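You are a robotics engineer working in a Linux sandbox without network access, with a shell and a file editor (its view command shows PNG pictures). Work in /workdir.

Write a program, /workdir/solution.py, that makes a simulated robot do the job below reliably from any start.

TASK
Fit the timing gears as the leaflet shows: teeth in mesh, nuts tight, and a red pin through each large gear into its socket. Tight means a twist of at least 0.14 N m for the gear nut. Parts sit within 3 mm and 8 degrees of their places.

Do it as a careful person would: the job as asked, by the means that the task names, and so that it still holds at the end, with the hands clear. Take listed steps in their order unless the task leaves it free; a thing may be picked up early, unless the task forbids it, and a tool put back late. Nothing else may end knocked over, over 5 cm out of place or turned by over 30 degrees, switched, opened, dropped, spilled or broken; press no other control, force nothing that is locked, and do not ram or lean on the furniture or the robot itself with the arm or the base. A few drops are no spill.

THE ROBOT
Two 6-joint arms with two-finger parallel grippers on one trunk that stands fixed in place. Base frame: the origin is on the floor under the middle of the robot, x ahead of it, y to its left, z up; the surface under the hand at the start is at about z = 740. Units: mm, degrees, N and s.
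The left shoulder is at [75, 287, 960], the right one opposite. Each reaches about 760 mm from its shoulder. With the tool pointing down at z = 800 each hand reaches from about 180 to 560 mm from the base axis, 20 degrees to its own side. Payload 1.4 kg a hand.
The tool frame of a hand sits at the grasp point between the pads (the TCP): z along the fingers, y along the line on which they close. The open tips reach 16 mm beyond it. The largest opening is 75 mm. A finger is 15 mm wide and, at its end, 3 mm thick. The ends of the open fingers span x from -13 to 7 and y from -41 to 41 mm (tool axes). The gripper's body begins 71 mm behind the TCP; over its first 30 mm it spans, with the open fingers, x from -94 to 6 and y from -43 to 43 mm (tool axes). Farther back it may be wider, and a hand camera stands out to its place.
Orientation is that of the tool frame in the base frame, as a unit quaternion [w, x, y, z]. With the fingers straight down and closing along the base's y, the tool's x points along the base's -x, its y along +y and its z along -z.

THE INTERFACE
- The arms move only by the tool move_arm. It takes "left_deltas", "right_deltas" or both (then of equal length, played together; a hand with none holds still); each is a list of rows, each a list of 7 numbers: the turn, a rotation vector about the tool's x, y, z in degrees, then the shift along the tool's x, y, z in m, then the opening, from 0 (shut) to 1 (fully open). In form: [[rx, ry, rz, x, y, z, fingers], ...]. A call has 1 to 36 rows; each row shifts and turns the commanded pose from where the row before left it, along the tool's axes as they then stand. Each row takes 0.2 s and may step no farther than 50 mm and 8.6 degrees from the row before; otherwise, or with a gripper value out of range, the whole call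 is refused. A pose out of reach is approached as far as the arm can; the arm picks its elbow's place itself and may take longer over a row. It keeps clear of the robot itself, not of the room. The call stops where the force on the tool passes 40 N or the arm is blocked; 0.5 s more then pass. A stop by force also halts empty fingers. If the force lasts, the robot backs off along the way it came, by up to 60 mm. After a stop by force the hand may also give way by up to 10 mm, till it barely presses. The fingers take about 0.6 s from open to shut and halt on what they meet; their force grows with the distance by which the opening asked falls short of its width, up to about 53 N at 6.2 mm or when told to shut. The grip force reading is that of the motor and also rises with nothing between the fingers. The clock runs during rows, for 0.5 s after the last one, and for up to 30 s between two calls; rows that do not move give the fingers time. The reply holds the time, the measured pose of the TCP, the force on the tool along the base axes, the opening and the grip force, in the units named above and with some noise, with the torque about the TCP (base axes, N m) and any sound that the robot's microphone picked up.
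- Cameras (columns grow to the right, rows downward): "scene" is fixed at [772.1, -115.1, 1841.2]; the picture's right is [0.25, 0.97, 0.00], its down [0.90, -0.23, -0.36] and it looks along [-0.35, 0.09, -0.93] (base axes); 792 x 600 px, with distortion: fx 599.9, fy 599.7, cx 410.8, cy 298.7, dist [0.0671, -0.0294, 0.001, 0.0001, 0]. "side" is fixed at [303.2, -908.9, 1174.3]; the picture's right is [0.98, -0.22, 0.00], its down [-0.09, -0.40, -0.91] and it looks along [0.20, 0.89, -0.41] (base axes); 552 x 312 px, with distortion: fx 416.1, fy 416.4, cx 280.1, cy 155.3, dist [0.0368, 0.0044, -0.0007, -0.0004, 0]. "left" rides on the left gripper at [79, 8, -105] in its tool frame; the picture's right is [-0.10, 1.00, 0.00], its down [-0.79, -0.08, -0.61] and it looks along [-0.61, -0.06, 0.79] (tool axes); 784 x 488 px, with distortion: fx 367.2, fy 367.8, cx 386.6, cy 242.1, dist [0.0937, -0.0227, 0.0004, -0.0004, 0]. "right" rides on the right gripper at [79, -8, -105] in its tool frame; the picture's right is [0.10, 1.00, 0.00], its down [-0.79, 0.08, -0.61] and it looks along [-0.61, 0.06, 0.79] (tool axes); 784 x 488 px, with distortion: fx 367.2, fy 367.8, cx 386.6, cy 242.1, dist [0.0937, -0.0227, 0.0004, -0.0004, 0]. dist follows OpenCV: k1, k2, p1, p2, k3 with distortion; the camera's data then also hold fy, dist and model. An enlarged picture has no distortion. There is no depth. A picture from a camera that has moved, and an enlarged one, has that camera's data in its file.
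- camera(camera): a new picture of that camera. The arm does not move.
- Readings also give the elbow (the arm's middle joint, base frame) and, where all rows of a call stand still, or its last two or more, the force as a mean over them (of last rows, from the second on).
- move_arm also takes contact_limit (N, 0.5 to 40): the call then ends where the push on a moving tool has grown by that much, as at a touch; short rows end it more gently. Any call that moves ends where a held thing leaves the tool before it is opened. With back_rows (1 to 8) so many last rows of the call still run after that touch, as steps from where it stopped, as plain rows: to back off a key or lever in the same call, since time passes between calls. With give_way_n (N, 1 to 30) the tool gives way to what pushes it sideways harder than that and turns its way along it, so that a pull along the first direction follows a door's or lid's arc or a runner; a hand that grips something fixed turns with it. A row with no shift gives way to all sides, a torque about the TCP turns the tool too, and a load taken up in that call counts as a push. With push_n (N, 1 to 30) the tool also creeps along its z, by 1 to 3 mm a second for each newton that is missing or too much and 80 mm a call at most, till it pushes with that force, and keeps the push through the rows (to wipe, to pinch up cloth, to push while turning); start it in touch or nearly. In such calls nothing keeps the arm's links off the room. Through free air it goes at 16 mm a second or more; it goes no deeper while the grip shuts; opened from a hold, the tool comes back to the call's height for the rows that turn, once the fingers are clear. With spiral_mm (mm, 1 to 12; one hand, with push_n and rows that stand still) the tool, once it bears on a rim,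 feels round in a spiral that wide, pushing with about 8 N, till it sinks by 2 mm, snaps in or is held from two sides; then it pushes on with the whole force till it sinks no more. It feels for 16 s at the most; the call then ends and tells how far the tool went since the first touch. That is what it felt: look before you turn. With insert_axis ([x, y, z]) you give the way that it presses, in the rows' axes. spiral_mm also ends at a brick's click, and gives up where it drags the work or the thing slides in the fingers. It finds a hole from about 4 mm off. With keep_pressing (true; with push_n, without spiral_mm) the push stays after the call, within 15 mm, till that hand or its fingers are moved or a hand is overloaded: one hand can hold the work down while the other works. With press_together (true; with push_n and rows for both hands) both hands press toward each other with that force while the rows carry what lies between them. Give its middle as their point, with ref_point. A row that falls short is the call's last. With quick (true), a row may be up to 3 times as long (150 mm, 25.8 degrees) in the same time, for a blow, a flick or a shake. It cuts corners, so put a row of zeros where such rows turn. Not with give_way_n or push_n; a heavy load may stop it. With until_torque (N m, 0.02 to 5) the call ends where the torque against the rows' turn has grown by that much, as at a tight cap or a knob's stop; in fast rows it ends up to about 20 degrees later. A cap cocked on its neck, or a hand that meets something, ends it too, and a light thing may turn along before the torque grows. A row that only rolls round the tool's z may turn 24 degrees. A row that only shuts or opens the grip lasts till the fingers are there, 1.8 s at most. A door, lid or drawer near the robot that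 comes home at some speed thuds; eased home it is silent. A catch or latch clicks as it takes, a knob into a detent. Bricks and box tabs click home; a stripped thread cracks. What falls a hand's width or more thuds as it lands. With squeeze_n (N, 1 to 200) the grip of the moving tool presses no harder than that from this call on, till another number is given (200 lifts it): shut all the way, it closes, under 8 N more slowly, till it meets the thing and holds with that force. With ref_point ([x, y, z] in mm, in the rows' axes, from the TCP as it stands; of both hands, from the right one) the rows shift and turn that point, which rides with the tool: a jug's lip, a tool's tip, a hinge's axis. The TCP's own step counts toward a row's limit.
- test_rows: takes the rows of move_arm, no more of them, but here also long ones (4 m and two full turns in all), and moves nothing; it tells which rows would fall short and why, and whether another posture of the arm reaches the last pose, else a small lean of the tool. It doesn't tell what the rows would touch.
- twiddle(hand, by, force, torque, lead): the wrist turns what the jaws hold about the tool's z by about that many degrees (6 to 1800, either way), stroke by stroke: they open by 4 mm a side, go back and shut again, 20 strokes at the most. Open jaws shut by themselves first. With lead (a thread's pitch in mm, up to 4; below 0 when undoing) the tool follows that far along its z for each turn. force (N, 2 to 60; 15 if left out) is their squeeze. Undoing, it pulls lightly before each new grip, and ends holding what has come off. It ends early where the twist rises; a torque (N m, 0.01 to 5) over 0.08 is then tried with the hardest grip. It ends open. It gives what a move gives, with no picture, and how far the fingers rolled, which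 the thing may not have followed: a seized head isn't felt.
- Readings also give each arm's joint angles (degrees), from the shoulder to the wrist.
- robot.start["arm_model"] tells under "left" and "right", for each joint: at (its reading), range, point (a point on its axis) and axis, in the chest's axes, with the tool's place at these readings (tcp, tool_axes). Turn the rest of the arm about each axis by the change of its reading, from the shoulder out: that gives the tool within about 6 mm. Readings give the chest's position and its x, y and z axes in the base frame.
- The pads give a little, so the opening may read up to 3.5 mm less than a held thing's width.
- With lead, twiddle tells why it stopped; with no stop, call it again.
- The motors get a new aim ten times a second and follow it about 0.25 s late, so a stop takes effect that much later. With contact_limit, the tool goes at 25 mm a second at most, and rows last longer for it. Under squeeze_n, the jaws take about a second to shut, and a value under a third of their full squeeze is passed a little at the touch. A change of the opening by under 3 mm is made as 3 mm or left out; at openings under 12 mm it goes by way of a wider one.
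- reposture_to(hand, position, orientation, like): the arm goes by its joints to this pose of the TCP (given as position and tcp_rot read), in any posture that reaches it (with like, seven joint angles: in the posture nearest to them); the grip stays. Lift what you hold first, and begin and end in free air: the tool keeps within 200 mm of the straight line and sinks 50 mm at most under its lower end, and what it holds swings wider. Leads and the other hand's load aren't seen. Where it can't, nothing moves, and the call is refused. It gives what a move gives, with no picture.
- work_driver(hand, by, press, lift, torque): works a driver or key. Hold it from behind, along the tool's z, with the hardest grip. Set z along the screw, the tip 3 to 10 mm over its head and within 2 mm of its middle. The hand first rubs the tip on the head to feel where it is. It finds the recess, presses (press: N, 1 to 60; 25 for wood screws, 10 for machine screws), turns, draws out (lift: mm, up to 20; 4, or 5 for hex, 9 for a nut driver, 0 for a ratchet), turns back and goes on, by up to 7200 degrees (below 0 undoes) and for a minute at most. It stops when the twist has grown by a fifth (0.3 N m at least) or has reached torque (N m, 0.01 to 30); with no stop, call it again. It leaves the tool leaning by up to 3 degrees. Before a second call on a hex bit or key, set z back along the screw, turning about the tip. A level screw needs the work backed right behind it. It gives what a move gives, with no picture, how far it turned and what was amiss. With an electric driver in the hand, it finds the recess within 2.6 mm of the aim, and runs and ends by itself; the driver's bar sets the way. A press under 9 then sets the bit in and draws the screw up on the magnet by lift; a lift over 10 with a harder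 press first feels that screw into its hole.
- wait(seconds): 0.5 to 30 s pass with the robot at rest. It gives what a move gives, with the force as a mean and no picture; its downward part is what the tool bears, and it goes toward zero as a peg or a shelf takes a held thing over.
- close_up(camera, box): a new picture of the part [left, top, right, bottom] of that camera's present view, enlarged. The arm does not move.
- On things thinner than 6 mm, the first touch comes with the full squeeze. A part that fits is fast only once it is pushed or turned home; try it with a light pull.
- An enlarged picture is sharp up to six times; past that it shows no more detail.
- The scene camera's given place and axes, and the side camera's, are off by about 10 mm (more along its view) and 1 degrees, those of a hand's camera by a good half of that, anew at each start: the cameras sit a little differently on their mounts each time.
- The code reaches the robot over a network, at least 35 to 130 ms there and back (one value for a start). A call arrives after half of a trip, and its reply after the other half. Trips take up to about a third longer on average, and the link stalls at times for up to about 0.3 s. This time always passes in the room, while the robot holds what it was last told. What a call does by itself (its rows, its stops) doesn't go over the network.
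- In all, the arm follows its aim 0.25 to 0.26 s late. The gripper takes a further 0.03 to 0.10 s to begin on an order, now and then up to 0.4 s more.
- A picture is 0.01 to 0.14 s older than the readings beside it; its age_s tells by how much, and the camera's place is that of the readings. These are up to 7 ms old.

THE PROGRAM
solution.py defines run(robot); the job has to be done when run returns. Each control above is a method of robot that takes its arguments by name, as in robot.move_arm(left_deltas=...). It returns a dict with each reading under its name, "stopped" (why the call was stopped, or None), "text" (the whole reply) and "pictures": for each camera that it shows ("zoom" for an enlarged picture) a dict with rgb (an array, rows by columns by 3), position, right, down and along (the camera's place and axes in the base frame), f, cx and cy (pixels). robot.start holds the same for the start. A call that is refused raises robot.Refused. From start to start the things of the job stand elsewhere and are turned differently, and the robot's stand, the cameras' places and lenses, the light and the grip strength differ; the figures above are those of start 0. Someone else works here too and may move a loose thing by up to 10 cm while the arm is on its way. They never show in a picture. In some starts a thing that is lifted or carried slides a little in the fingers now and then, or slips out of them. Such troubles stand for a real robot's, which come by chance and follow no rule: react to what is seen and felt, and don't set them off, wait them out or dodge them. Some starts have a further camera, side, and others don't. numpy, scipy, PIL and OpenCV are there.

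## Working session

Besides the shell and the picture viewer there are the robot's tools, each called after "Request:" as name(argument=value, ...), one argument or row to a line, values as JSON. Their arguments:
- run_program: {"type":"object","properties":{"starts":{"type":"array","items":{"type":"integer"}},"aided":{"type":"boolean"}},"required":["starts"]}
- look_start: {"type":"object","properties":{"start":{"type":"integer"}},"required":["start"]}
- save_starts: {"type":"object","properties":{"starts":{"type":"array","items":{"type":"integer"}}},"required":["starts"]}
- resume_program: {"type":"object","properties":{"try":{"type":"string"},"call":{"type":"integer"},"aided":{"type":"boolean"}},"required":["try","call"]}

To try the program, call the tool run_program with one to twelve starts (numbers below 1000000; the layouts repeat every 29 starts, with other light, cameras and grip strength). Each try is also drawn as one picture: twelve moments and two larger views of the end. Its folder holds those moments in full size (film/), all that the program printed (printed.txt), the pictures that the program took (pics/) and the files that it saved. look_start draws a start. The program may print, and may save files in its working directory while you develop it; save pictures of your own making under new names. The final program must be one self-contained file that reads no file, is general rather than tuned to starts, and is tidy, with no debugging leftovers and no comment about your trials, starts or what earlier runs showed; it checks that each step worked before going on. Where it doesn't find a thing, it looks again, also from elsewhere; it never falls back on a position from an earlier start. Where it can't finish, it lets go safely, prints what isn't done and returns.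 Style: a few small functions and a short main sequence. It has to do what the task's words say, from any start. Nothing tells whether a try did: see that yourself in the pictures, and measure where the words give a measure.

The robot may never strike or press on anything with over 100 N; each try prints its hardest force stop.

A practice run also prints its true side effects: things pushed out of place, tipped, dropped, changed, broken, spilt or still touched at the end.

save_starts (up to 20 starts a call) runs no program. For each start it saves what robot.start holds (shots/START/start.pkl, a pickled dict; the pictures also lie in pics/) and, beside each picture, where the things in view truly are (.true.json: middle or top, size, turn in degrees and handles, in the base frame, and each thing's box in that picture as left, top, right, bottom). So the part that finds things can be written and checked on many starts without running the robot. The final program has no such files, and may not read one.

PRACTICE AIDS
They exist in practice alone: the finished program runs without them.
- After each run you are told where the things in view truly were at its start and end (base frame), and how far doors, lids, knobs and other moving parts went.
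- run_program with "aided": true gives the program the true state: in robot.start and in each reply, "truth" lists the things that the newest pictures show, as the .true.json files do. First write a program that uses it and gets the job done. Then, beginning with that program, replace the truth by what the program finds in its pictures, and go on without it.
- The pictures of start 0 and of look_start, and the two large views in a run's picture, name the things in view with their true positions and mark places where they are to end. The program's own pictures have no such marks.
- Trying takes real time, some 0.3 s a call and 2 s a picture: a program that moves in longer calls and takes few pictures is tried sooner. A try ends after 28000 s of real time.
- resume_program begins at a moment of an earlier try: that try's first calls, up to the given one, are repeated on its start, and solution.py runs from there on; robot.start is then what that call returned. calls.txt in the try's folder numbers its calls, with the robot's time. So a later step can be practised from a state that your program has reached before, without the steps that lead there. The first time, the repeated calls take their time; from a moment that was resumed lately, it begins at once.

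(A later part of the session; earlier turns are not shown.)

```bash
cd /workdir && cat src/h_plan.py src/i_skills.py
```

```text
# ---------------------------------------------------------------- planning

CARRY = 78.0  # the height at which what hangs lowest clears the studs and the standing pins
PITCHES = [-40, -25, -12, 0, 8, 16, 24, 30, 35, 40, 44, 48, 51, 53, 55, 56, 57, 58]
OPEN_TO_TAKE, OPEN_TO_LEAVE = 14, 7
BEAM = 150, 425, 95  # the upper front corner of the beam that bears the arms


def grasp_pose(pinch, yaw, pitch):
    """The tool's pose with its fingertips at height pinch on the z axis."""
    R, lean = tool_turn(yaw, pitch), np.sin(np.radians(pitch))
    return pose(R, (pinch + (FINGER_FRONT - 3 * lean) * abs(lean)) * Z - R @ [3 * lean, 0, 16])


def grasps_for(kind, T, floor=0.0):
    """The tool poses, in its frame, that grip a part which lies at T over a floor, and what speaks against each."""
    if tilt_of(T) > 60:
        frame = inv(T) @ upright(apply(T, (kind.pinch + 2) * Z), bearing(T[:3, 2]))
        yaws, pinch, highest = (0, 180), -4.5, -2
    else:
        frame, yaws, pinch, highest = np.eye(4), range(0, 360, 10), kind.pinch, max(kind.height - 3, 1)
    grasps, faults = [], []
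    for yaw, pitch in itertools.product(yaws, PITCHES):
        height = max(pinch, max(floor + 0.5, 2.4 * (pitch - 53)) - (T @ frame)[2, 3])  # keeps the camera off the table
        if height <= highest:
            grasps.append(frame @ grasp_pose(height, yaw, pitch))
            faults.append((np.degrees((T @ grasps[-1])[2, 1]) / 5) ** 2 + (kind is NUT) * (wrap(yaw, 60) / 5) ** 2)
    return np.array(grasps), np.array(faults)


def strain(arm, T):
    """How awkward tool poses are for the arm; infinite where its joints can't take them."""
    q = arm.solve(shift(-arm.x[BASE]) @ T) - arm.x[ZERO]
    spare = np.minimum(q - LIMITS[0], LIMITS[1] - q).min(-1)
    cost = (q[..., 5] / 60) ** 2 + ((q[..., 4] - 90) / 40) ** 2 + ((180 - tilt_of(T)) / 24) ** 2
    return np.where(spare < 3, np.inf, cost + 30 / np.maximum(spare, 3))


def effort(arm, places, grasps):
    """The strain of coming straight down to a part at each of the places, with each of the grasps."""
    raised = places.copy()
    raised[..., 2, 3] = CARRY + 3
    return np.maximum(*(strain(arm, T[..., None, :, :] @ grasps) for T in (places, raised)))


def clear_of_body(arm, T):
    """How far the hand at T keeps from the robot's beam and from the arm's own base."""
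    read = arm.chain(arm.solve(shift(-arm.x[BASE]) @ T) - arm.x[ZERO])[0]
    points = apply(read, [(-36, 0, -40), (79, 0, -105), (0, 0, 0)]) * [1, arm.side, 1]
    return min(*norm(np.maximum(points - BEAM, 0), axis=1) - (88, 44, 43), norm(points[1] - (60, 300, 208)) - 100)


class Room:
    """The room round a hand at this opening, which may touch one part, and reach down beside a washer's post."""

    def __init__(self, bench, arm, opening, part=None):
        fingers = [np.linspace(block[:4], block[4:], 5).reshape(-1, 3) for block in finger_blocks(opening)]
        body = list(itertools.product(np.linspace(-94, 6, 6), np.linspace(-43, 43, 5), [-71]))
        camera = apply(arm.mount, list(itertools.product((-12, 0, 12), (-12, 0, 12), (-23, -11, 1))))
        self.fingers = np.vstack(fingers + [(rim[::4] + rim[3::4]) / 2 for rim in fingers])
        self.arm, self.body = arm, np.vstack([body, camera])
        clutter = [ring for ring in bench.clutter if ring[5] > 16 or not part or part.kind is not WASHER]
        self.rings = np.array(bench.rings(part) + bench.tray() + clutter)

    def crowding(self, T):
        """How near the hand at T comes to other things, the table and the robot; infinite where it is too near."""
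        fingers, body, rings = apply(T, self.fingers), apply(T, self.body), self.rings
        points, room = np.vstack([fingers, body]), min(10, body[:, 2].min() + 4.5)
        if T[0, 3] < 400:
            room = min(room, *(clear_of_body(self.arm, shift(lift * Z) @ T) for lift in (0, CARRY)))
        near = (rings[:, 5] > points[:, 2].min() - 10) & (norm(rings[:, :2] - T[:2, 3], axis=1) < rings[:, 3] + 170)
        x, y, _, radius, _, top = rings[near].T
        room = np.maximum(np.hypot(points[:, :1] - x, points[:, 1:2] - y) - radius, points[:, 2:] - top).min(initial=room)
        return np.inf if room < 1.5 or fingers[:, 2].min() < 0 else 20 / room - 2


def best_goal(bench, arm, part, grasps, goals, costs=0):
    """The best (cost, grasp, goal) to put a part down with, given what each goal and grasp cost beforehand."""
    room = Room(bench, arm, part.kind.width + OPEN_TO_LEAVE, part)
    costs, best = costs + effort(arm, goals, grasps), (np.inf, None, None)
    for index in np.argsort(costs, None)[:2000]:
        goal, grasp = divmod(index, len(grasps))
        if costs[goal, grasp] >= best[0]:
            break
        cost = costs[goal, grasp] + room.crowding(goals[goal] @ grasps[grasp])
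        if cost < best[0]:
            best = cost, grasps[grasp], goals[goal]
    return best


def best_move(bench, part, goals, later=0):
    """The best (cost, grasp, goal, arm) to take a part to a goal with, given what each goal costs later on."""
    moves, on_case = [], gap(part.middle(), bench.tray()) < 0
    grasps, faults = grasps_for(part.kind, part.T, on_case * part.T[2, 3])
    faults += bench.setbacks * np.random.default_rng(bench.setbacks).uniform(0, 3, len(faults))  # try another way
    for arm in bench.arms:
        costs, room = faults + effort(arm, part.T, grasps), Room(bench, arm, part.kind.width + OPEN_TO_TAKE, part)
        for k in np.flatnonzero(costs < np.inf):
            costs[k] += room.crowding(part.T @ grasps[k])
        usable = costs < np.inf
        moves.append((*best_goal(bench, arm, part, grasps[usable], goals, costs[usable] + later), arm))
    return min(moves, key=lambda move: move[0])


def stance_of(kind, T):
    """The pose in which a part that is held or lies like T rests on the table's origin."""
    if tilt_of(T) < 60:
        return np.eye(4)
    return pose(rot(Y, 90) @ rot(Z, -bearing(-T[2, :2])), (-kind.height / 2, 0, kind.radius))


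def resting_poses(bench, part, stance):
    """Poses in which the part could rest on a free place of the table, turned every way."""
    reach = max(part.kind.radius, part.kind.height / 2)
    free = (bench.places[:, 2] > reach + 20) & (gap(bench.places, bench.rings(part)) > reach + 30)
    places = bench.places[free & (norm(bench.places[:, :2] - (400, 0), np.inf, 1) < 400)]
    poses = [upright((x, y, 0), yaw) @ stance for x, y, _ in places for yaw in range(0, 360, 45)]
    return np.reshape(poses, (-1, 4, 4))


def plan_move(bench, part, goals):
    """How to take a part to a goal, or first to a place from where that is easier: (arm, grasp, goal, direct)."""
    moves = [(*best_move(bench, part, goals), True)]
    if moves[0][0] > 14:
        stance = stance_of(part.kind, part.T)
        stops, (grasps, faults) = resting_poses(bench, part, stance), grasps_for(part.kind, stance)
        later = [effort(arm, stops, grasps) + faults + effort(arm, goals, grasps).min(0) for arm in bench.arms]
        moves.append((*best_move(bench, part, stops, np.min(later, (0, 2))[:, None] + 3), False))
    cost, grasp, goal, arm, direct = min(moves, key=lambda move: move[0])
    if cost == np.inf:
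        raise Trouble(f'no hand can take the {part.kind.name} to its place')
    return arm, grasp, goal, direct


def plan_strokes(bench, nut):
    """How to turn a nut down its stud: (arm, pitch, first yaw, last yaw)."""
    ends = np.array([shift((*nut.T[:2, 3], z)) for z in (THREAD_START, NUT_SEAT)])
    plans = []
    for arm, pitch in itertools.product(bench.arms, range(0, 50, 5)):
        yaws, room = bearing(nut.T[:3, 3] - arm.root) + np.arange(-120, 121, 10), Room(bench, arm, 31, nut)
        grasps = np.array([grasp_pose(NUT.pinch, yaw, pitch) for yaw in yaws])
        costs = effort(arm, ends, grasps).max(0)
        for k in np.flatnonzero(costs < np.inf):
            costs[k] += room.crowding(ends[1] @ grasps[k])
        for steps, last in itertools.product((6, 12, 18), range(len(yaws))):
            if last + steps < len(yaws):
                plans.append((costs[last:last + steps + 1].max() + 60 / steps, arm, pitch, yaws[last + steps], yaws[last]))
    cost, *plan = min(plans, key=lambda plan: plan[0])
    if cost == np.inf:
        raise Trouble('no hand can turn the nut')
    return plan


def vantage(bench, arm, point, turn, pitch, height):
    """A tool pose, with the fingertips at this height, from which the arm's camera sees a point; or None."""
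    room = Room(bench, arm, 75)
    for pitch in range(pitch, 50, 5):
        R = tool_turn(bearing(point - arm.root) + turn, pitch)
        eye, ray = R @ arm.mount[:3, 3], R @ arm.mount[:3, :3] @ [0, -0.27, 1]
        T = pose(R, point + ray * (height - 16 * R[2, 2] + eye[2] - point[2]) / ray[2] - eye)
        if strain(arm, T) < 8 and room.crowding(T) < 0.1:
            return T
    return None


# ---------------------------------------------------------------- moving and handling

PARK = np.array([-70.0, -25, 100, 70, 90, 0])


def rise(arm):
    """Goes straight up to carrying height."""
    lack = CARRY - arm.lowest(arm.tool())
    if lack > 6:
        arm.go(shift(lack * Z) @ arm.tool())


def swing(arm, goal):
    """Goes to these readings without sinking on the way, and turns round the base where the hand is drawn in."""
    for _ in range(3):
        rise(arm)
        start, ends = arm.q, [arm.chain(q)[0] for q in (arm.q, goal)]
        outward = norm(ends[1][:2, 3] - arm.root[:2]) > norm(ends[0][:2, 3] - arm.root[:2])
        via = np.r_[goal[0], start[1:]] if outward else np.r_[start[0], goal[1:]]
        path = arm.sweep(start, via) + arm.sweep(via, goal) if abs(goal[0] - start[0]) > 10 else arm.sweep(start, goal)
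        floor, poses = min(map(arm.lowest, ends)), [arm.chain(q)[0] for q in path]
        if arm.follow([np.clip(arm.solve(shift(max(floor - arm.lowest(T), 0) * Z) @ T), *LIMITS) for T in poses]):
            return
        check_grip(arm)
    raise Trouble('the arm is held up')


def park(arm):
    if abs(arm.q - PARK).max() > 5:
        swing(arm, PARK)


def travel(bench, arm, T, opening=None):
    """Parks the other arm, and brings this one to T."""
    for other in bench.arms:
        if other is not arm:
            park(other)
    rise(arm)
    arm.opening = arm.opening if opening is None else opening
    swing(arm, arm.readings_for(T))


def hover(bench, arm, T, opening=None):
    """Brings the arm to carrying height straight above T."""
    travel(bench, arm, shift((CARRY + 2 - arm.lowest(T)) * Z) @ T, opening)


def see_case(bench, arm, at=(0, 0), radius=110):
    """Corrects what is known of the arm's pose by a look at the case."""
    view = arm.look(apply(bench.case, [0.6 * at[0], 0.6 * at[1], 25]), radius)
    for hull in arm.part.hulls() if arm.part else ():
        view.cover(apply(inv(arm.eye()) @ arm.hold, hull))
    return arm.locate(view, CASE, [bench.case], FIXED, bench.rings()[len(CASE.rings):])[0] >= GOOD_FIT


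def calibrate(bench, arm):
    """Learns where the arm's camera sits from the fingers, and the joints' errors from views of the case."""
    for opening in (75, 30):
        arm.grip(opening)
        view = arm.look(apply(arm.tool(), 5 * Z), 45)
        view.covered[:] = 0
        arm.locate(view, finger_outline(arm.width), [np.eye(4)], FIXED, held=True)
    good = 0
    for turn, pitch, height in (35, 15, 150), (-35, 15, 130), (0, 30, 110), (0, 5, 100), (15, 20, 170), (-15, 20, 170):
        T = vantage(bench, arm, bench.case[:3, 3] + 20 * Z, turn, pitch, height)
        if T is not None:
            travel(bench, arm, T, 75)
            good += see_case(bench, arm, radius=150)
        if good == 4:
            return
    if good < 2:
        raise Trouble(f"the {arm.name} hand's camera doesn't find the case")


def check_grip(arm):
    if arm.part and not -3.5 < arm.width - arm.part.kind.width < 2.5:
        raise Trouble(f'the {arm.part.kind.name} is not in the grip')


def see_held(bench, arm):
    """Looks how the part lies in the hand."""
    check_grip(arm)
    kind = arm.part.kind
    view = arm.look(apply(arm.held(), kind.height / 2 * Z), max(kind.radius, kind.height / 2) + 14)
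    score, hold = arm.locate(view, kind.shape, [arm.hold], (1.5, 0.4, 1.5, 1, 2, 1), bench.rings(), held=True)
    if score < 0.7:
        slid = arm.locate(view, kind.shape, [arm.hold], (5, 1, 5, 2, 10, 2), bench.rings(), held=True)
        score, hold = slid if slid[0] > score + 0.1 else (score, hold)
    if score < GOOD_FIT:
        raise Trouble(f'the {kind.name} has shifted in the grip')
    arm.hold = hold


def grasp_part(bench, arm, part, grasp):
    """Comes down from above the part and shuts the fingers on it."""
    arm.go(shift((part.kind.height - part.kind.pinch + 8) * Z) @ part.T @ grasp)
    inspect_loose(bench, arm, part, 2)
    arm.go(part.T @ grasp, 8)
    if arm.settle(part.T @ grasp, 1.2) > 4:
        raise Trouble(f"the fingers don't get round the {part.kind.name}")
    arm.grip(0, 4)
    arm.part, arm.hold = part, inv(grasp)
    if part.kind is NUT and tilt_of(part.T) < 60:
        arm.hold = arm.hold @ upright((0, 0, 0), wrap(yaw_of(grasp), NUT.period))
    check_grip(arm)


def pick_up(bench, part, goals):
    """Lifts a part, for one of the goals or for a stop on the way there: (arm, goal, direct)."""
    for across in (4, 2):
        arm, grasp, goal, direct = plan_move(bench, part, goals)
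        hover(bench, arm, part.T @ grasp, part.kind.width + OPEN_TO_TAKE)
        inspect_loose(bench, arm, part, across)
    grasp_part(bench, arm, part, grasp)
    arm.load = part.kind.weight
    rise(arm)
    see_held(bench, arm)
    return arm, goal, direct


def over(arm, goal, z):
    """The tool's pose with the held part at height z over its goal."""
    return shift((z - goal[2, 3]) * Z) @ goal @ inv(arm.hold)


def press(arm, poses, force=0.0):
    """Leads the tool through poses in which the held part may meet something, and bear on it with a force."""
    path, start, arm.load = [], arm.tool(), arm.part.kind.weight - force
    for T in poses:
        path, start = path + arm.line(start, T, 3, 2), T
    arm.follow(path, free=False, rest=1)
    check_grip(arm)


def let_go(arm):
    """Takes the load off, opens the fingers a little and rises."""
    if arm.part:
        arm.part.T = arm.held()
    arm.load = 0
    arm.follow([arm.q], free=False)
    arm.grip(min(arm.width + 1 + OPEN_TO_LEAVE, 75))
    arm.part = None
    rise(arm)


def set_down(bench, arm, goal):
    """Puts the held part down on the table."""
    part = arm.part
    hover(bench, arm, goal @ inv(arm.hold))
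    with suppress(Trouble):
        see_held(bench, arm)
    arm.go(over(arm, goal, goal[2, 3] + 8))
    press(arm, [over(arm, goal, goal[2, 3] - 1.5)], part.kind.weight + 0.5)
    let_go(arm)
    part.T = shift((part.T[:3, 3] - goal[:3, 3]) * [1, 1, 0]) @ goal


def carry(bench, part, goals):
    """Ends with the part in a hand, which can put it down at one of the goals: (arm, goal)."""
    for _ in range(4):
        arm, goal, direct = pick_up(bench, part, goals)
        if direct:
            return arm, goal
        set_down(bench, arm, goal)
    raise Trouble(f'the {part.kind.name} is out of reach')


def bring(bench, kind, goals):
    """Brings a loose part of this kind, the brightest first, above one of the goals on the case: (arm, goal)."""
    if bench.missing(kind) and (kind is LARGE or all(part.kind is not kind for part in bench.loose)):
        raise Trouble(f'a {kind.name} is not to be found')
    part = max((part for part in bench.loose if part.kind is kind), key=lambda part: part.shade * (kind is LARGE))
    if tilt_of(part.T) > 60:
        set_down(bench, *carry(bench, part, resting_poses(bench, part, np.eye(4))))
    arm, goal = carry(bench, part, goals)
    if effort(arm, goal, inv(arm.hold)[None])[0] > 25:
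        cost, _, goal = best_goal(bench, arm, part, inv(arm.hold)[None], goals)
        if cost == np.inf:
            raise Trouble(f'the {kind.name} has shifted in the grip')
    hover(bench, arm, goal @ inv(arm.hold))
    see_held(bench, arm)
    see_case(bench, arm, apply(inv(bench.case), goal[:3, 3]))
    return arm, goal


def height_seen(bench, arm, goal):
    """The height of the held part, after a look at it and at the case."""
    see_held(bench, arm)
    see_case(bench, arm, apply(inv(bench.case), goal[:3, 3]))
    return arm.held()[2, 3]


def sink(bench, arm, goal, rim, radius):
    """Lowers the held part past a rim; if it comes to rest on it, rubs it round. Tells whether it has gone in."""
    steps = np.linspace(0, 1, 28)[1:]
    for spiral in [], polar(radius * np.sin(np.pi * steps), 1080 * steps):
        if len(spiral):
            press(arm, [shift(offset) @ over(arm, goal, rim - 1.5) for offset in spiral], 1.5)
        press(arm, [over(arm, goal, rim - 7)])
        if arm.held()[2, 3] < rim - 5 or height_seen(bench, arm, goal) < rim - 3:
            return True
    return False


def enter(bench, arm, goal, rim, within):
    """Aims the held part that closely at its goal, and takes it down past a rim."""
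    for radius in 2.5, 4, 6:
        arm.go(over(arm, goal, rim + 4), 8)
        height_seen(bench, arm, goal)
        arm.settle(over(arm, goal, rim + 3), within)
        if sink(bench, arm, goal, rim, radius):
            return
    raise Trouble(f"the {arm.part.kind.name} doesn't go in")


def drive_home(bench, arm, goal):
    """Presses the held part down to its goal, rocking it and bearing down harder for as long as it sticks."""
    weight = arm.part.kind.weight
    for force, rock in (1.5, 0), (2, 3), (3, 7), (7, 4), (13, 4), (20, 4), (26, 4), (32, 4):
        turns = (0, rock, -rock, 0) if rock else (0,)
        press(arm, [goal @ upright(-Z, turn) @ inv(arm.hold) for turn in turns], weight + force)
        if force > 3:
            press(arm, [goal @ inv(arm.hold)], weight + 2)
        if height_seen(bench, arm, goal) < goal[2, 3] + 1.2:
            return
    raise Trouble(f"the {arm.part.kind.name} doesn't go home")


def see_fitted(bench, arm, part):
    """Looks at a part on the case, and returns its pose in the case's frame."""
    see_case(bench, arm, apply(inv(bench.case), part.T[:3, 3]))
    inspect(bench, arm, part, (1 if part.kind is WASHER else 0.4, 2.5, 1))
    return inv(bench.case) @ part.T


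def sits(bench, arm, part, seat, leeway):
    """Whether the part is on its seat, as seen from here or else from other places."""
    for turn in None, 25, -25:
        T = turn and vantage(bench, arm, seat, turn, 5, 100)
        if T is not None:
            travel(bench, arm, T, 75)
        part.T = upright(seat, yaw_of(part.T))
        with suppress(Trouble):
            see_fitted(bench, arm, part)
            if norm(part.T[:3, 3] - seat) < leeway and tilt_of(part.T) < 5:
                part.T = upright((*seat[:2], part.T[2, 3]), yaw_of(part.T))
                return True
    return False


def leave(bench, arm, name, seat, leeway=1.5):
    """Lets go of the part and makes sure that it sits on its seat."""
    part = arm.part
    let_go(arm)
    if not sits(bench, arm, part, seat, leeway):
        raise Trouble(f"the {part.kind.name} doesn't sit in its place")
    bench.loose.remove(part)
    bench.fitted[name] = part


def free_hands(bench):
    """Puts down what the hands hold, opens them and parks the arms."""
    for arm in bench.arms:
        part, arm.load = arm.part, 0
        if part in bench.loose and arm.width > 5:
            with suppress(Trouble):
                rise(arm)
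                places = resting_poses(bench, part, stance_of(part.kind, arm.held()))
                cost, _, goal = best_goal(bench, arm, part, inv(arm.hold)[None], places)
                if cost < np.inf:
                    set_down(bench, arm, goal)
        if arm.opening == 0:
            let_go(arm)
        park(arm)
```

```bash
cd /workdir && cat src/j_steps.py; cat dev/wrap.py dev/res.py dev/skip.py; cat tools/ed.py
```

```text
# ---------------------------------------------------------------- the steps

def search(bench):
    """Finds the case and the parts; what the scene camera doesn't show, the hands' cameras look for."""
    survey(bench)
    if bench.case is None:
        raise Trouble('the timing case is not to be found')
    for arm, spot in itertools.product(bench.arms, itertools.product((330, 500, 670), (0, 200, 400, 600))):
        if not any(map(bench.missing, KINDS)):
            break
        point = np.array([spot[0], spot[1] * arm.side, 0])
        T = vantage(bench, arm, point, 0, 0, 200)
        if T is not None:
            travel(bench, arm, T, 75)
            find_parts(bench, TopView(arm, [point], 150))


def get_ready(bench):
    free_hands(bench)
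    search(bench)
    for arm in bench.arms:
        calibrate(bench, arm)


def fit_on_stud(bench, kind, stud, yaws):
    """Pushes a gear or the bush down its stud, and returns (arm, seat)."""
    arm, goal = bring(bench, kind, bench.seats(STUDS[stud], BOSS, yaws))
    enter(bench, arm, goal, STUD_TIP, 1.5)
    enter(bench, arm, goal, SHOULDER, 1.0)
    drive_home(bench, arm, goal)
    return arm, goal[:3, 3]


def fit_bush(bench):
    arm, seat = fit_on_stud(bench, BUSH, 'idler', range(0, 360, 10))
    leave(bench, arm, 'bush', seat)


def timing_error(bench, stud):
    """By how much a large gear is turned past where its hole lies over its socket."""
    return wrap(yaw_of(inv(bench.case) @ bench.fitted[stud].T) - bearing(np.subtract(SOCKETS[stud], STUDS[stud])))


def meshing_yaws(bench, stud, mate):
    """The turns of a gear at which its teeth fit between those of a fitted one."""
    way, gear = bearing(np.subtract(STUDS[stud], STUDS[mate])), bench.fitted[mate]
    phase = (way - yaw_of(inv(bench.case) @ gear.T)) / gear.kind.period
    return way + 180 + np.arange(0, 359, GEARS[stud].period) + (phase - 0.5) * GEARS[stud].period


def fit_gear(bench, stud):
    """Fits a gear in mesh; the large ones have their holes over their sockets at the same time."""
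    mate = {'cam': None, 'idler': 'cam'}.get(stud, 'idler')
    yaws = meshing_yaws(bench, stud, mate) if mate else None
    if stud in SOCKETS:
        aim = bearing(np.subtract(SOCKETS[stud], STUDS[stud]))
        yaws = [min(yaws, key=lambda yaw: abs(wrap(yaw - aim - timing_error(bench, 'cam')))) if mate else aim]
    arm, seat = fit_on_stud(bench, GEARS[stud], stud, yaws)
    leave(bench, arm, stud, seat)
    see_gears(bench, arm)
    if stud == 'pump' and abs(timing_error(bench, 'pump') - timing_error(bench, 'cam')) > LARGE.period / 2:
        bench.loose.append(bench.fitted.pop('pump'))
        raise Trouble('the pump gear is out by a tooth')


def see_gears(bench, arm):
    """Notes how the fitted gears are turned."""
    T = vantage(bench, arm, bench.case[:3, 3] + 25 * Z, 0, 5, 120)
    if T is not None:
        travel(bench, arm, T, 75)
    see_case(bench, arm, radius=150)
    for stud in ('cam', 'idler', 'pump'):
        if stud in bench.fitted:
            inspect(bench, arm, bench.fitted[stud], (0.3, 0.5, 0.3))


def fit_washer(bench, stud):
    """The fingertips reach below the washer, so it is let go just over the hub."""
    arm, goal = bring(bench, WASHER, bench.seats(STUDS[stud], SHOULDER + 5))
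    enter(bench, arm, goal, STUD_TIP, 1.0)
    press(arm, [goal @ inv(arm.hold)])
    leave(bench, arm, f'{stud} washer', goal[:3, 3] - 5 * Z, 3.5)


def start_nut(bench, stud):
    arm, goal = bring(bench, NUT, bench.seats(STUDS[stud], THREAD_START))
    enter(bench, arm, goal, STUD_TIP, 0.8)
    press(arm, [goal @ upright(-Z) @ inv(arm.hold)], 3)
    leave(bench, arm, f'{stud} nut', goal[:3, 3], 2.5)


def arc(arm, nut, pitch, yaw, stride):
    """A path round the nut's axis to this yaw of the tool."""
    start = yaw + wrap(yaw_of(arm.tool()) - yaw + 1, 360) - 1
    middle = bearing(nut.T[:3, 3] - arm.root)
    start = middle + wrap(start - middle)
    yaws = np.linspace(start, yaw, int(abs(yaw - start) / stride) + 2)[1:]
    return [arm.readings_for(shift(nut.T[:3, 3]) @ grasp_pose(NUT.pinch, yaw, pitch)) for yaw in yaws]


def stroke(arm, nut, pitch, first, last, stride, torque):
    """Grips the nut by its flats and turns it clockwise till the torque: (how far it turned, whether it resisted)."""
    start = first + 5 - (first + 5 - yaw_of(nut.T)) % NUT.period
    arm.follow(arc(arm, nut, pitch, start, 7.5))
    arm.grip(0)
    gripped, arm.load = abs(arm.width - NUT.width + 0.5) < 2.5, -2
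    resisted = gripped and not arm.follow(arc(arm, nut, pitch, last - 5, stride), free=False, until_torque=torque)
    turned = (start - yaw_of(arm.tool()) + 30) % 360 - 30
    nut.T = shift(-turned / 360 * THREAD_PITCH * Z) @ nut.T @ upright((0, 0, 0), -turned)
    arm.load = 0
    arm.follow([arm.q], free=False)
    arm.grip(31)
    return turned, resisted


def tighten_nut(bench, stud):
    """Runs the nut down stroke by stroke; it is tight once it is seen on its seat and withstands a slow, hard pull."""
    nut, seated = bench.fitted[f'{stud} nut'], False
    arm, pitch, first, last = plan_strokes(bench, nut)
    hover(bench, arm, shift(nut.T[:3, 3]) @ grasp_pose(NUT.pinch, first, pitch), 31)
    see_fitted(bench, arm, nut)
    arm.go(shift(nut.T[:3, 3]) @ grasp_pose(NUT.pinch, first, pitch), 8)
    for count in range(2 + 3000 // round(first - last)):
        turned, resisted = stroke(arm, nut, pitch, first, last, *((2.5, 0.5) if seated else (7.5, 0.3)))
        if count % 3 == 0 or resisted or turned < 30:
            nut.T = upright(bench.seats(STUDS[stud], see_fitted(bench, arm, nut)[2, 3])[0, :3, 3], yaw_of(nut.T))
        if seated and resisted and turned < 30:
            return rise(arm)
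        seated = resisted and nut.T[2, 3] < NUT_SEAT + 1
    raise Trouble("the nut doesn't come tight")


def time_gears(bench, stud):
    """Turns the gears by a large one's hub till its hole lies over its socket."""
    gear = bench.fitted[stud]
    arm = min(bench.arms, key=lambda arm: norm(gear.T[:3, 3] - arm.root))
    for _ in range(4):
        see_gears(bench, arm)
        if abs(timing_error(bench, stud)) < 2:
            return
        goal = gear.T @ upright((0, 0, 0), -timing_error(bench, stud))
        cost, grasp, _, arm = best_move(bench, gear, goal[None])
        if cost == np.inf:
            break
        hover(bench, arm, gear.T @ grasp, LARGE.width + OPEN_TO_TAKE)
        grasp_part(bench, arm, gear, grasp)
        press(arm, [arm.tool() @ inv(grasp) @ inv(gear.T) @ goal @ grasp], LARGE.weight)
        let_go(arm)
    raise Trouble(f"the {stud} gear's hole doesn't come over its socket")


def fit_pin(bench, stud):
    """The pin is aimed at the gear's hole, and from there at the socket."""
    if 'cam pin' not in bench.fitted:
        time_gears(bench, stud)
    arm, goal = bring(bench, PIN, bench.seats(SOCKETS[stud], FLOOR))
    inspect(bench, arm, bench.fitted[stud], (0.3, 0.5, 0.3))
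    hole = apply(bench.fitted[stud].T, PIN_CIRCLE * X)
    enter(bench, arm, shift((hole - goal[:3, 3]) * [1, 1, 0]) @ goal, BOSS + FACE, 0.8)
    if not any(sink(bench, arm, goal, SOCKET_TOP, radius) for radius in (2.5, 4, 6)):
        raise Trouble("the pin doesn't go into its socket")
    drive_home(bench, arm, goal)
    leave(bench, arm, f'{stud} pin', goal[:3, 3])


def attempt(bench, step, *arguments):
    """Does a step; where it goes wrong, clears the hands, looks at the bench again and tries anew."""
    for bench.setbacks in range(5):
        with suppress(Trouble):
            return step(bench, *arguments)
        free_hands(bench)
        search(bench)
    return step(bench, *arguments)


STEPS = [(get_ready,), (fit_bush,), *((fit_gear, stud) for stud in STUDS), *((fit_washer, stud) for stud in STUDS),
         *((step, stud) for stud in STUDS for step in (start_nut, tighten_nut)), *((fit_pin, stud) for stud in SOCKETS)]


def run(robot):
    bench, steps = Bench(robot), list(STEPS)
    try:
        while steps:
            attempt(bench, *steps[0])
            del steps[0]
    except (Trouble, robot.Refused) as trouble:
        undone = [' '.join([step.__name__.replace('_', ' '), *arguments]) for step, *arguments in steps]
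        print(f'Stopped because {trouble}. Not done: {", ".join(undone)}.')
    with suppress(Trouble, robot.Refused):
        free_hands(bench)


# ======================= DEV =======================
import pickle, time, os, traceback
np.set_printoptions(suppress=True, precision=2, linewidth=220)
LOG = []; DEV = dict(depth=0, n=0, t=0, bench=None, step=0, fits={})
class Rec:
    def __init__(s, robot): s.r = robot; s.start = robot.start; s.Refused = robot.Refused
    def __getattr__(s, name):
        if name.startswith('__') or name == 'r': raise AttributeError(name)
        f = getattr(s.r, name)
        def g(**k):
            t = time.time(); r = f(**k); DEV['n'] += 1; s.last = r; DEV['t'] = r.get('t', DEV['t'])
            LOG.append((name, '', k, {**r, 'pictures': {n: {a: b for a, b in p.items() if a != 'rgb'} for n, p in r.get('pictures', {}).items()}}, time.time() - t))
            if name != 'close_up':
                tail = [l for l in r['text'].split('\n') if ':' not in l[:32] or 'sound' in l or 'stopped' in l]
                tail = [l for l in tail if l.strip() and 'joints allow' not in l]
                if tail: say('!!', ' / '.join(tail)[:260])
            return r
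        return g
def say(*a):
    with open('log.txt', 'a') as f: print('[%d t%.0f]' % (DEV['n'], DEV['t']), ' ' * DEV['depth'], *a, file=f)
def brief(a):
    if isinstance(a, Part): return a.kind.name + '@' + brief(a.T)
    if isinstance(a, (Camera, Kind)): return a.name
    if isinstance(a, np.ndarray) and a.shape == (4, 4): return '(%.1f %.1f %.1f y%.1f t%.1f)' % (*a[:3, 3], wrap(yaw_of(a)), tilt_of(a))
    if isinstance(a, (float, np.floating)): return '%.2f' % a
    if isinstance(a, tuple): return '(' + ' '.join(map(brief, a)) + ')'
    if isinstance(a, (str, int, bool, np.bool_)): return str(a)
    return ''
def rel(T): return brief(inv(DEV['bench'].case) @ T)
def traced(name, after=None, before=False):
    f = globals()[name]
    def g(*a, **k):
        if before: say('>', name, *map(brief, a)); DEV['depth'] += 1
        try: r = f(*a, **k)
        except Trouble as e:
            if not hasattr(e, 'told'): e.told = 1; say('TROUBLE in', name, e)
            raise
        finally: DEV['depth'] -= before
        if after: say(name, after(r, *a))
        return r
    g.__name__ = name; globals()[name] = g
def axis(arm, goal):
    H = arm.held(); return 'off %s z %.1f tilt %s yaw %.1f' % ((H - goal)[:2, 3], H[2, 3], np.degrees(H[:2, 2]), wrap(yaw_of(H) - yaw_of(goal)))
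traced('inspect', lambda r, b, c, p, s, *g: '%s %s %.2f%s' % (c.name, brief(p), r, ' case:' + rel(p.T) if gap(p.middle(), b.tray()) < 0 else ''))
traced('plan_move', lambda r, b, p, g: '%s pick %s goal %s tool %s direct %s' % (r[0].name, brief(p.T @ r[1]), brief(r[2]), brief(r[2] @ r[1]), r[3]))
traced('plan_strokes', lambda r, *a: brief(tuple(r)))
traced('height_seen', lambda r, b, arm, goal: axis(arm, goal))
traced('press', lambda r, arm, poses, force=0: '%.1f n%d at %s F %s' % (force, len(poses), rel(arm.held()), arm.robot.last[arm.name + '_wrist_force']))
traced('grasp_part', lambda r, b, arm, p, g: 'width %.1f off %s' % (arm.width, twist(inv(p.T @ g) @ arm.tool())))
traced('stroke', lambda r, arm, nut, *a: '%s %s z %.1f tip %s' % (brief(r), a[3:], nut.T[2, 3], apply(arm.tool(), 16 * Z) - nut.T[:3, 3]))
traced('survey', lambda r, b: 'missing %s clutter %d places %d shades %s' % ([(k.name, b.missing(k)) for k in KINDS if b.missing(k)], len(b.clutter), (b.places[:, 2] > 40).sum(), [round(p.shade, 2) for p in b.parts() if p.kind is LARGE]), True)
traced('see_gears', lambda r, b, a: 'timing %s' % [round(timing_error(b, s), 1) for s in SOCKETS if s in b.fitted])
traced('calibrate', lambda r, b, a: '%s base %s zero %s mount %s' % (a.name, a.x[BASE], a.x[ZERO], a.x[MOUNT]), True)
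for _n in 'enter drive_home leave set_down free_hands sits bring search time_gears'.split(): traced(_n, None, True)
for _n in 'swing check_grip see_held'.split(): traced(_n)
_locate = Camera.locate
def _locate_told(cam, view, shape, guesses, sigma, rings=(), held=False):
    before = cam.tool() if isinstance(cam, Arm) else cam.pose(); DEV['best'] = None
    s, T = _locate(cam, view, shape, guesses, sigma, rings, held)
    after = cam.tool() if isinstance(cam, Arm) else cam.pose()
    if shape is CASE: say('case %s %.2f innov %s' % (cam.name, s, (after - before)[:3, 3]))
    elif held: say('held %.2f moved %s' % (s, np.r_[apply(T, shape.points.mean(0)) - apply(guesses[0], shape.points.mean(0)), twist(T @ inv(guesses[0]))[3:]]))
    elif s < GOOD_FIT: say('poor fit %.2f' % s, brief(guesses[0]))
    _, out, screen = DEV['best']; n = DEV['n']; DEV['fits'][n] = DEV['fits'].get(n, 0) + 1
    if os.path.basename(os.path.dirname(os.getcwd())) == 'runs' or os.environ.get('OV'):
        os.makedirs('ov', exist_ok=True)
        im = ((view.rgb / 255.) ** 0.7 * 255).astype(np.uint8); im[view.covered > 0, 2] //= 2
        P, nr = view.outline(shape, out[1], screen)
        if len(P):
            uv = view.pixels(apply(out[1], P)); g, c = view.nearest_edges(uv, nr, 2)
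            for u, ok in zip(uv, (abs(g) < 0.9) & (c > 0.5)): cv2.circle(im, tuple(int(a) for a in np.round(u * 16)), 18, (0, 255, 0) if ok else (255, 0, 255), -1, cv2.LINE_AA, 4)
        cv2.putText(im, '%d %.2f' % (n, out[0]), (5, 25), 0, 0.8, (255, 255, 0), 2); cv2.imwrite('ov/%04d_%d.jpg' % (n, DEV['fits'][n]), im[..., ::-1], [1, 80])
    return s, T
Camera.locate = _locate_told
_fit = View.fit
def _fit_kept(view, shape, M, spread, screen):
    out = _fit(view, shape, M, spread, screen)
    if DEV.get('best') is None or out[0] > DEV['best'][0]: DEV['best'] = out[0], out, screen
    return out
View.fit = _fit_kept
def freeze(b):
    parts = b.parts(); ix = lambda p: None if p is None else parts.index(p)
    return dict(n=DEV['n'], step=DEV['step'], start=DEV['start'], parts=[(p.kind.name, {k: v for k, v in p.__dict__.items() if k != 'kind'}) for p in parts], loose=[ix(p) for p in b.loose], fitted={k: ix(p) for k, p in b.fitted.items()},
                cams=[{k: ix(v) if k == 'part' else v for k, v in c.__dict__.items() if k not in ('robot', 'whole')} for c in (b.scene, *b.arms)], rest={k: v for k, v in b.__dict__.items() if k not in ('scene', 'arms', 'loose', 'fitted')})
def thaw(b, S):
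    parts = [Part(next(k for k in KINDS if k.name == n), None) for n, d in S['parts']]
    for p, (n, d) in zip(parts, S['parts']): p.__dict__.update(d)
    b.loose = [parts[k] for k in S['loose']]; b.fitted = {k: parts[v] for k, v in S['fitted'].items()}; b.__dict__.update(S['rest'])
    for c, d in zip((b.scene, *b.arms), S['cams']): c.__dict__.update({k: parts[v] if k == 'part' and v is not None else v for k, v in d.items()})
_attempt = attempt
def attempt(bench, step, *a):
    S = freeze(bench); S['start'] = None
    pickle.dump(S, open('state_%02d.pkl' % DEV['step'], 'wb')); say('=====', DEV['step'], step.__name__, *a, 'real %.0f cpu %.0f' % (time.time() - DEV['t0'], time.process_time())); DEV['step'] += 1
    if step.__name__ in SKIP: return SKIP[step.__name__](bench, *a)
    def counted(*x):
        try: return step(*x)
        except Trouble as e: print('T%d[%d] %s' % (DEV['step'] - 1, DEV['n'], e)); say('FAILED', e); raise
    return _attempt(bench, counted, *a)
SKIP = {}; RESUME = None; LAST = 99
_run, _Bench = run, Bench
def run(robot):
    global STEPS, Bench
    robot = Rec(robot); DEV['t0'] = time.time(); S = None
    if RESUME:
        folder, k = RESUME; S = pickle.load(open('/workdir/runs/%s/state_%02d.pkl' % (folder, k), 'rb')); robot.start = pickle.load(open('/workdir/runs/%s/start.pkl' % folder, 'rb')); DEV['n'], DEV['step'] = S['n'], k
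    DEV['start'] = None; pickle.dump(robot.start, open('start.pkl', 'wb'))
    STEPS = STEPS[DEV['step']:LAST]
    def Bench(r):
        DEV['bench'] = b = _Bench(r)
        if S: thaw(b, S)
        return b
    try: _run(robot); say('END'); print('end', DEV['step'], 'calls', DEV['n'], 'real %.0f' % (time.time() - DEV['t0']))
    except Exception: say(traceback.format_exc()); print(traceback.format_exc()[-500:])
    finally: pickle.dump((robot.start, LOG), open('log.pkl', 'wb'))
RESUME=('020_start0',6)
SKIP['tighten_nut'] = lambda *a: None
def sub(f,a,b,n=1):
    p='/workdir/'+(f if '/' in f else 'src/'+f); s=open(p).read(); assert s.count(a)==n,(f,a,s.count(a)); open(p,'w').write(s.replace(a,b))
def block(f,first,last,new):
    """replaces from the text first up to (not including) the text last"""
    p='/workdir/'+(f if '/' in f else 'src/'+f); s=open(p).read(); i=s.index(first); j=s.index(last,i+1) if last else len(s); open(p,'w').write(s[:i]+new+s[j:])
```

```bash
cd /workdir; ls runs | tail -30; ls runs/023_start2; grep -n "grasp_part\|FAILED\|TROUBLE\|!!" runs/023_start2/log.txt | head -60
```

```text
015_start0
016_start0
016_start1
016_start2
016_start3
016_start4
016_start5
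017_start0
018_start0
019_start0
020_start0
020_start2
020_start5
021_start0
022_start0
023_start1
023_start18
023_start2
023_start20
023_start23
023_start26
023_start3
023_start4
023_start5
023_start6
023_start7
023_start8
024_start5
024_start7
025_start7
calls.txt
film
film.png
log.pkl
log.txt
ov
pics
printed.txt
solution.py
start.pkl
state_00.pkl
state_01.pkl
state_02.pkl
state_03.pkl
state_04.pkl
state_05.pkl
state_06.pkl
46:[60 t74]   grasp_part width 22.4 off [ 0.31 -0.38 -0.01  0.09  0.03  0.18]
79:[97 t116]   grasp_part width 29.2 off [-0.35  0.42  0.33 -0.24 -0.29  0.1 ]
116:[138 t167]   grasp_part width 33.3 off [ 1.33 -0.01  0.3  -0.22  0.15  0.1 ]
193:[220 t264]   grasp_part width 29.6 off [ 0.34 -0.84  0.03  0.24  0.17 -0.33]
203:[238 t290]   grasp_part width 28.9 off [ 0.42 -0.01 -0.99  0.05  0.32  0.15]
238:[283 t339]   grasp_part width 28.6 off [-0.34  0.37  1.07 -0.01 -0.05  0.23]
276:[325 t380]   grasp_part width 27.2 off [-0.2  -0.27  1.69 -0.11 -0.1   0.17]
277:[326 t382]   !! stopped in row 5 (right hand): the force on the tool passed its limit at 43 N (the readings are from after the stop); the commanded pose is now the measured one
279:[328 t384]   !! stopped in row 5 (right hand): the force on the tool passed its limit at 45 N (the readings are from after the stop); the commanded pose is now the measured one
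280:[329 t385]   !! stopped in row 5 (right hand): the force on the tool passed its limit at 44 N (the readings are from after the stop); the commanded pose is now the measured one
283:[331 t390]   TROUBLE in see_held the washer has shifted in the grip
284:[331 t390]  FAILED the washer has shifted in the grip
291:[337 t399]    TROUBLE in inspect the washer is not where it should be
293:[338 t399]    TROUBLE in inspect the washer is not where it should be
303:[356 t408]   TROUBLE in inspect the washer is not where it should be
305:[357 t408]   TROUBLE in inspect the washer is not where it should be
307:[358 t408]   TROUBLE in inspect the washer is not where it should be
309:[359 t408]   TROUBLE in inspect the washer is not where it should be
311:[360 t408]   TROUBLE in inspect the washer is not where it should be
313:[363 t412]   TROUBLE in inspect the washer is not where it should be
315:[364 t412]   TROUBLE in inspect the washer is not where it should be
317:[365 t412]   TROUBLE in inspect the washer is not where it should be
319:[366 t412]   TROUBLE in inspect the washer is not where it should be
321:[367 t412]   TROUBLE in inspect the washer is not where it should be
323:[370 t416]   TROUBLE in inspect the washer is not where it should be
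325:[371 t416]   TROUBLE in inspect the washer is not where it should be
327:[372 t416]   TROUBLE in inspect the washer is not where it should be
329:[373 t416]   TROUBLE in inspect the washer is not where it should be
331:[374 t416]   TROUBLE in inspect the washer is not where it should be
333:[377 t419]   TROUBLE in inspect the washer is not where it should be
335:[378 t419]   TROUBLE in inspect the washer is not where it should be
337:[379 t419]   TROUBLE in inspect the washer is not where it should be
339:[380 t419]   TROUBLE in inspect the washer is not where it should be
341:[381 t419]   TROUBLE in inspect the washer is not where it should be
343:[384 t424]   TROUBLE in inspect the washer is not where it should be
345:[387 t427]   TROUBLE in inspect the washer is not where it should be
347:[388 t427]   TROUBLE in inspect the washer is not where it should be
349:[389 t427]   TROUBLE in inspect the washer is not where it should be
351:[390 t427]   TROUBLE in inspect the washer is not where it should be
353:[391 t427]   TROUBLE in inspect the washer is not where it should be
355:[394 t430]   TROUBLE in inspect the washer is not where it should be
357:[395 t430]   TROUBLE in inspect the washer is not where it should be
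359:[396 t430]   TROUBLE in inspect the washer is not where it should be
361:[397 t430]   TROUBLE in inspect the washer is not where it should be
363:[398 t430]   TROUBLE in inspect the washer is not where it should be
365:[401 t433]   TROUBLE in inspect the washer is not where it should be
367:[402 t433]   TROUBLE in inspect the washer is not where it should be
369:[403 t433]   TROUBLE in inspect the washer is not where it should be
371:[404 t433]   TROUBLE in inspect the washer is not where it should be
373:[405 t433]   TROUBLE in inspect the washer is not where it should be
375:[408 t438]   TROUBLE in inspect the washer is not where it should be
377:[409 t438]   TROUBLE in inspect the washer is not where it should be
379:[410 t438]   TROUBLE in inspect the washer is not where it should be
381:[413 t441]   TROUBLE in inspect the washer is not where it should be
383:[414 t441]   TROUBLE in inspect the washer is not where it should be
385:[415 t441]   TROUBLE in inspect the washer is not where it should be
387:[416 t441]   TROUBLE in inspect the washer is not where it should be
389:[417 t441]   TROUBLE in inspect the washer is not where it should be
391:[420 t444]   TROUBLE in inspect the washer is not where it should be
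393:[421 t444]   TROUBLE in inspect the washer is not where it should be
```

View /workdir/start0/pics/000_scene.png

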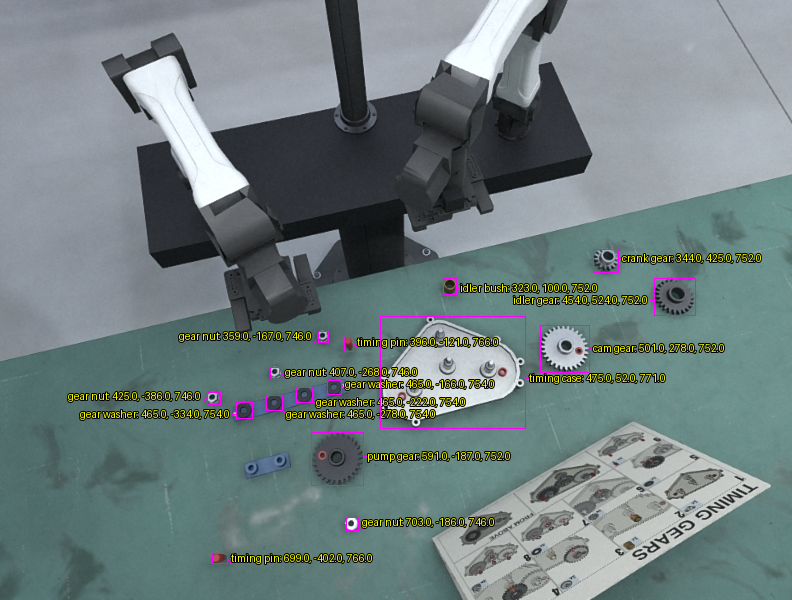

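```bash
cd /workdir && sed -n 268,290p runs/023_start2/log.txt; ls runs/023_start2/ov | sed -n 1,400p | awk -F_ '$1>=315 && $1<=345' | tr '\n' ' '; cat tools/mos.py; python3 tools/mos.py pics/a.png 3 520 runs/023_start2/ov/031[5-9]* runs/023_start2/ov/032* runs/023_start2/ov/033[01]* runs/023_start2/ov/0337*
```

```text
[316 t361]  see_gears timing [np.float64(4.0), np.float64(3.0)]
[316 t361]  ===== 6 fit_washer cam real 550 cpu 27
[316 t361]  > bring  washer 
[316 t361]   plan_move right pick (517.3 -485.1 27.3 y-20.0 t155.9) goal (561.7 -33.0 47.1 y50.2 t0.0) tool (557.1 -35.7 61.8 y30.2 t156.0) direct True
[319 t374]   inspect right washer@(521.8 -492.2 12.1 y0.0 t0.6) 0.71
[319 t374]   plan_move right pick (516.8 -490.2 26.8 y-20.0 t155.9) goal (561.7 -33.0 47.1 y50.2 t0.0) tool (557.1 -35.7 61.8 y30.2 t156.0) direct True
[321 t376]   inspect right washer@(521.7 -492.7 12.3 y0.0 t0.6) 0.69
[323 t377]   inspect right washer@(522.4 -493.0 12.0 y0.0 t0.6) 0.80
[325 t380]   grasp_part width 27.2 off [-0.2  -0.27  1.69 -0.11 -0.1   0.17]
[326 t382]   !! stopped in row 5 (right hand): the force on the tool passed its limit at 43 N (the readings are from after the stop); the commanded pose is now the measured one
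[327 t382]   held 0.83 moved [ 0.43  0.1  -0.28  0.11 -0.73 -0.05]
[328 t384]   !! stopped in row 5 (right hand): the force on the tool passed its limit at 45 N (the readings are from after the stop); the commanded pose is now the measured one
[329 t385]   !! stopped in row 5 (right hand): the force on the tool passed its limit at 44 N (the readings are from after the stop); the commanded pose is now the measured one
[331 t390]   held 0.10 moved [-1.34  0.04 -0.89 -0.14 -0.58  0.06]
[331 t390]   held 0.16 moved [-5.05 -0.09  2.39  0.39 -0.66 -0.17]
[331 t390]   TROUBLE in see_held the washer has shifted in the grip
[331 t390]  FAILED the washer has shifted in the grip
[331 t390]  > free_hands 
[334 t399]  > search 
[334 t399]   > survey 
[335 t399]    inspect scene pin@(468.4 -319.1 0.0 y0.0 t0.0) 0.90
[336 t399]    inspect scene pin@(656.1 -567.9 0.0 y0.0 t0.0) 0.79
[337 t399]    poor fit 0.16 (557.6 -40.5 78.9 y50.0 t3.0)
0315_1.jpg 0316_1.jpg 0319_1.jpg 0321_1.jpg 0323_1.jpg 0327_1.jpg 0331_1.jpg 0331_2.jpg 0335_1.jpg 0336_1.jpg 0337_1.jpg 0338_1.jpg 0339_1.jpg 0340_1.jpg 0341_1.jpg 0342_1.jpg 0343_1.jpg 0344_1.jpg import sys
from PIL import Image, ImageDraw
def mosaic(files,out,cols=3,w=600):
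    ims=[Image.open(f).convert('RGB') for f in files]
    ims=[i.resize((w,int(i.height*w/i.width)),Image.LANCZOS) for i in ims]
    h=max(i.height for i in ims)
    rows=(len(ims)+cols-1)//cols
    W=Image.new('RGB',(w*cols,h*rows))
    for k,(i,f) in enumerate(zip(ims,files)):
        ImageDraw.Draw(i).text((3,3),'/'.join(f.split('/')[-2:]),fill=(255,255,0))
        W.paste(i,((k%cols)*w,(k//cols)*h))
    W.save(out)
if __name__=='__main__':
    mosaic(sys.argv[4:],sys.argv[1],int(sys.argv[2]),int(sys.argv[3]))
```

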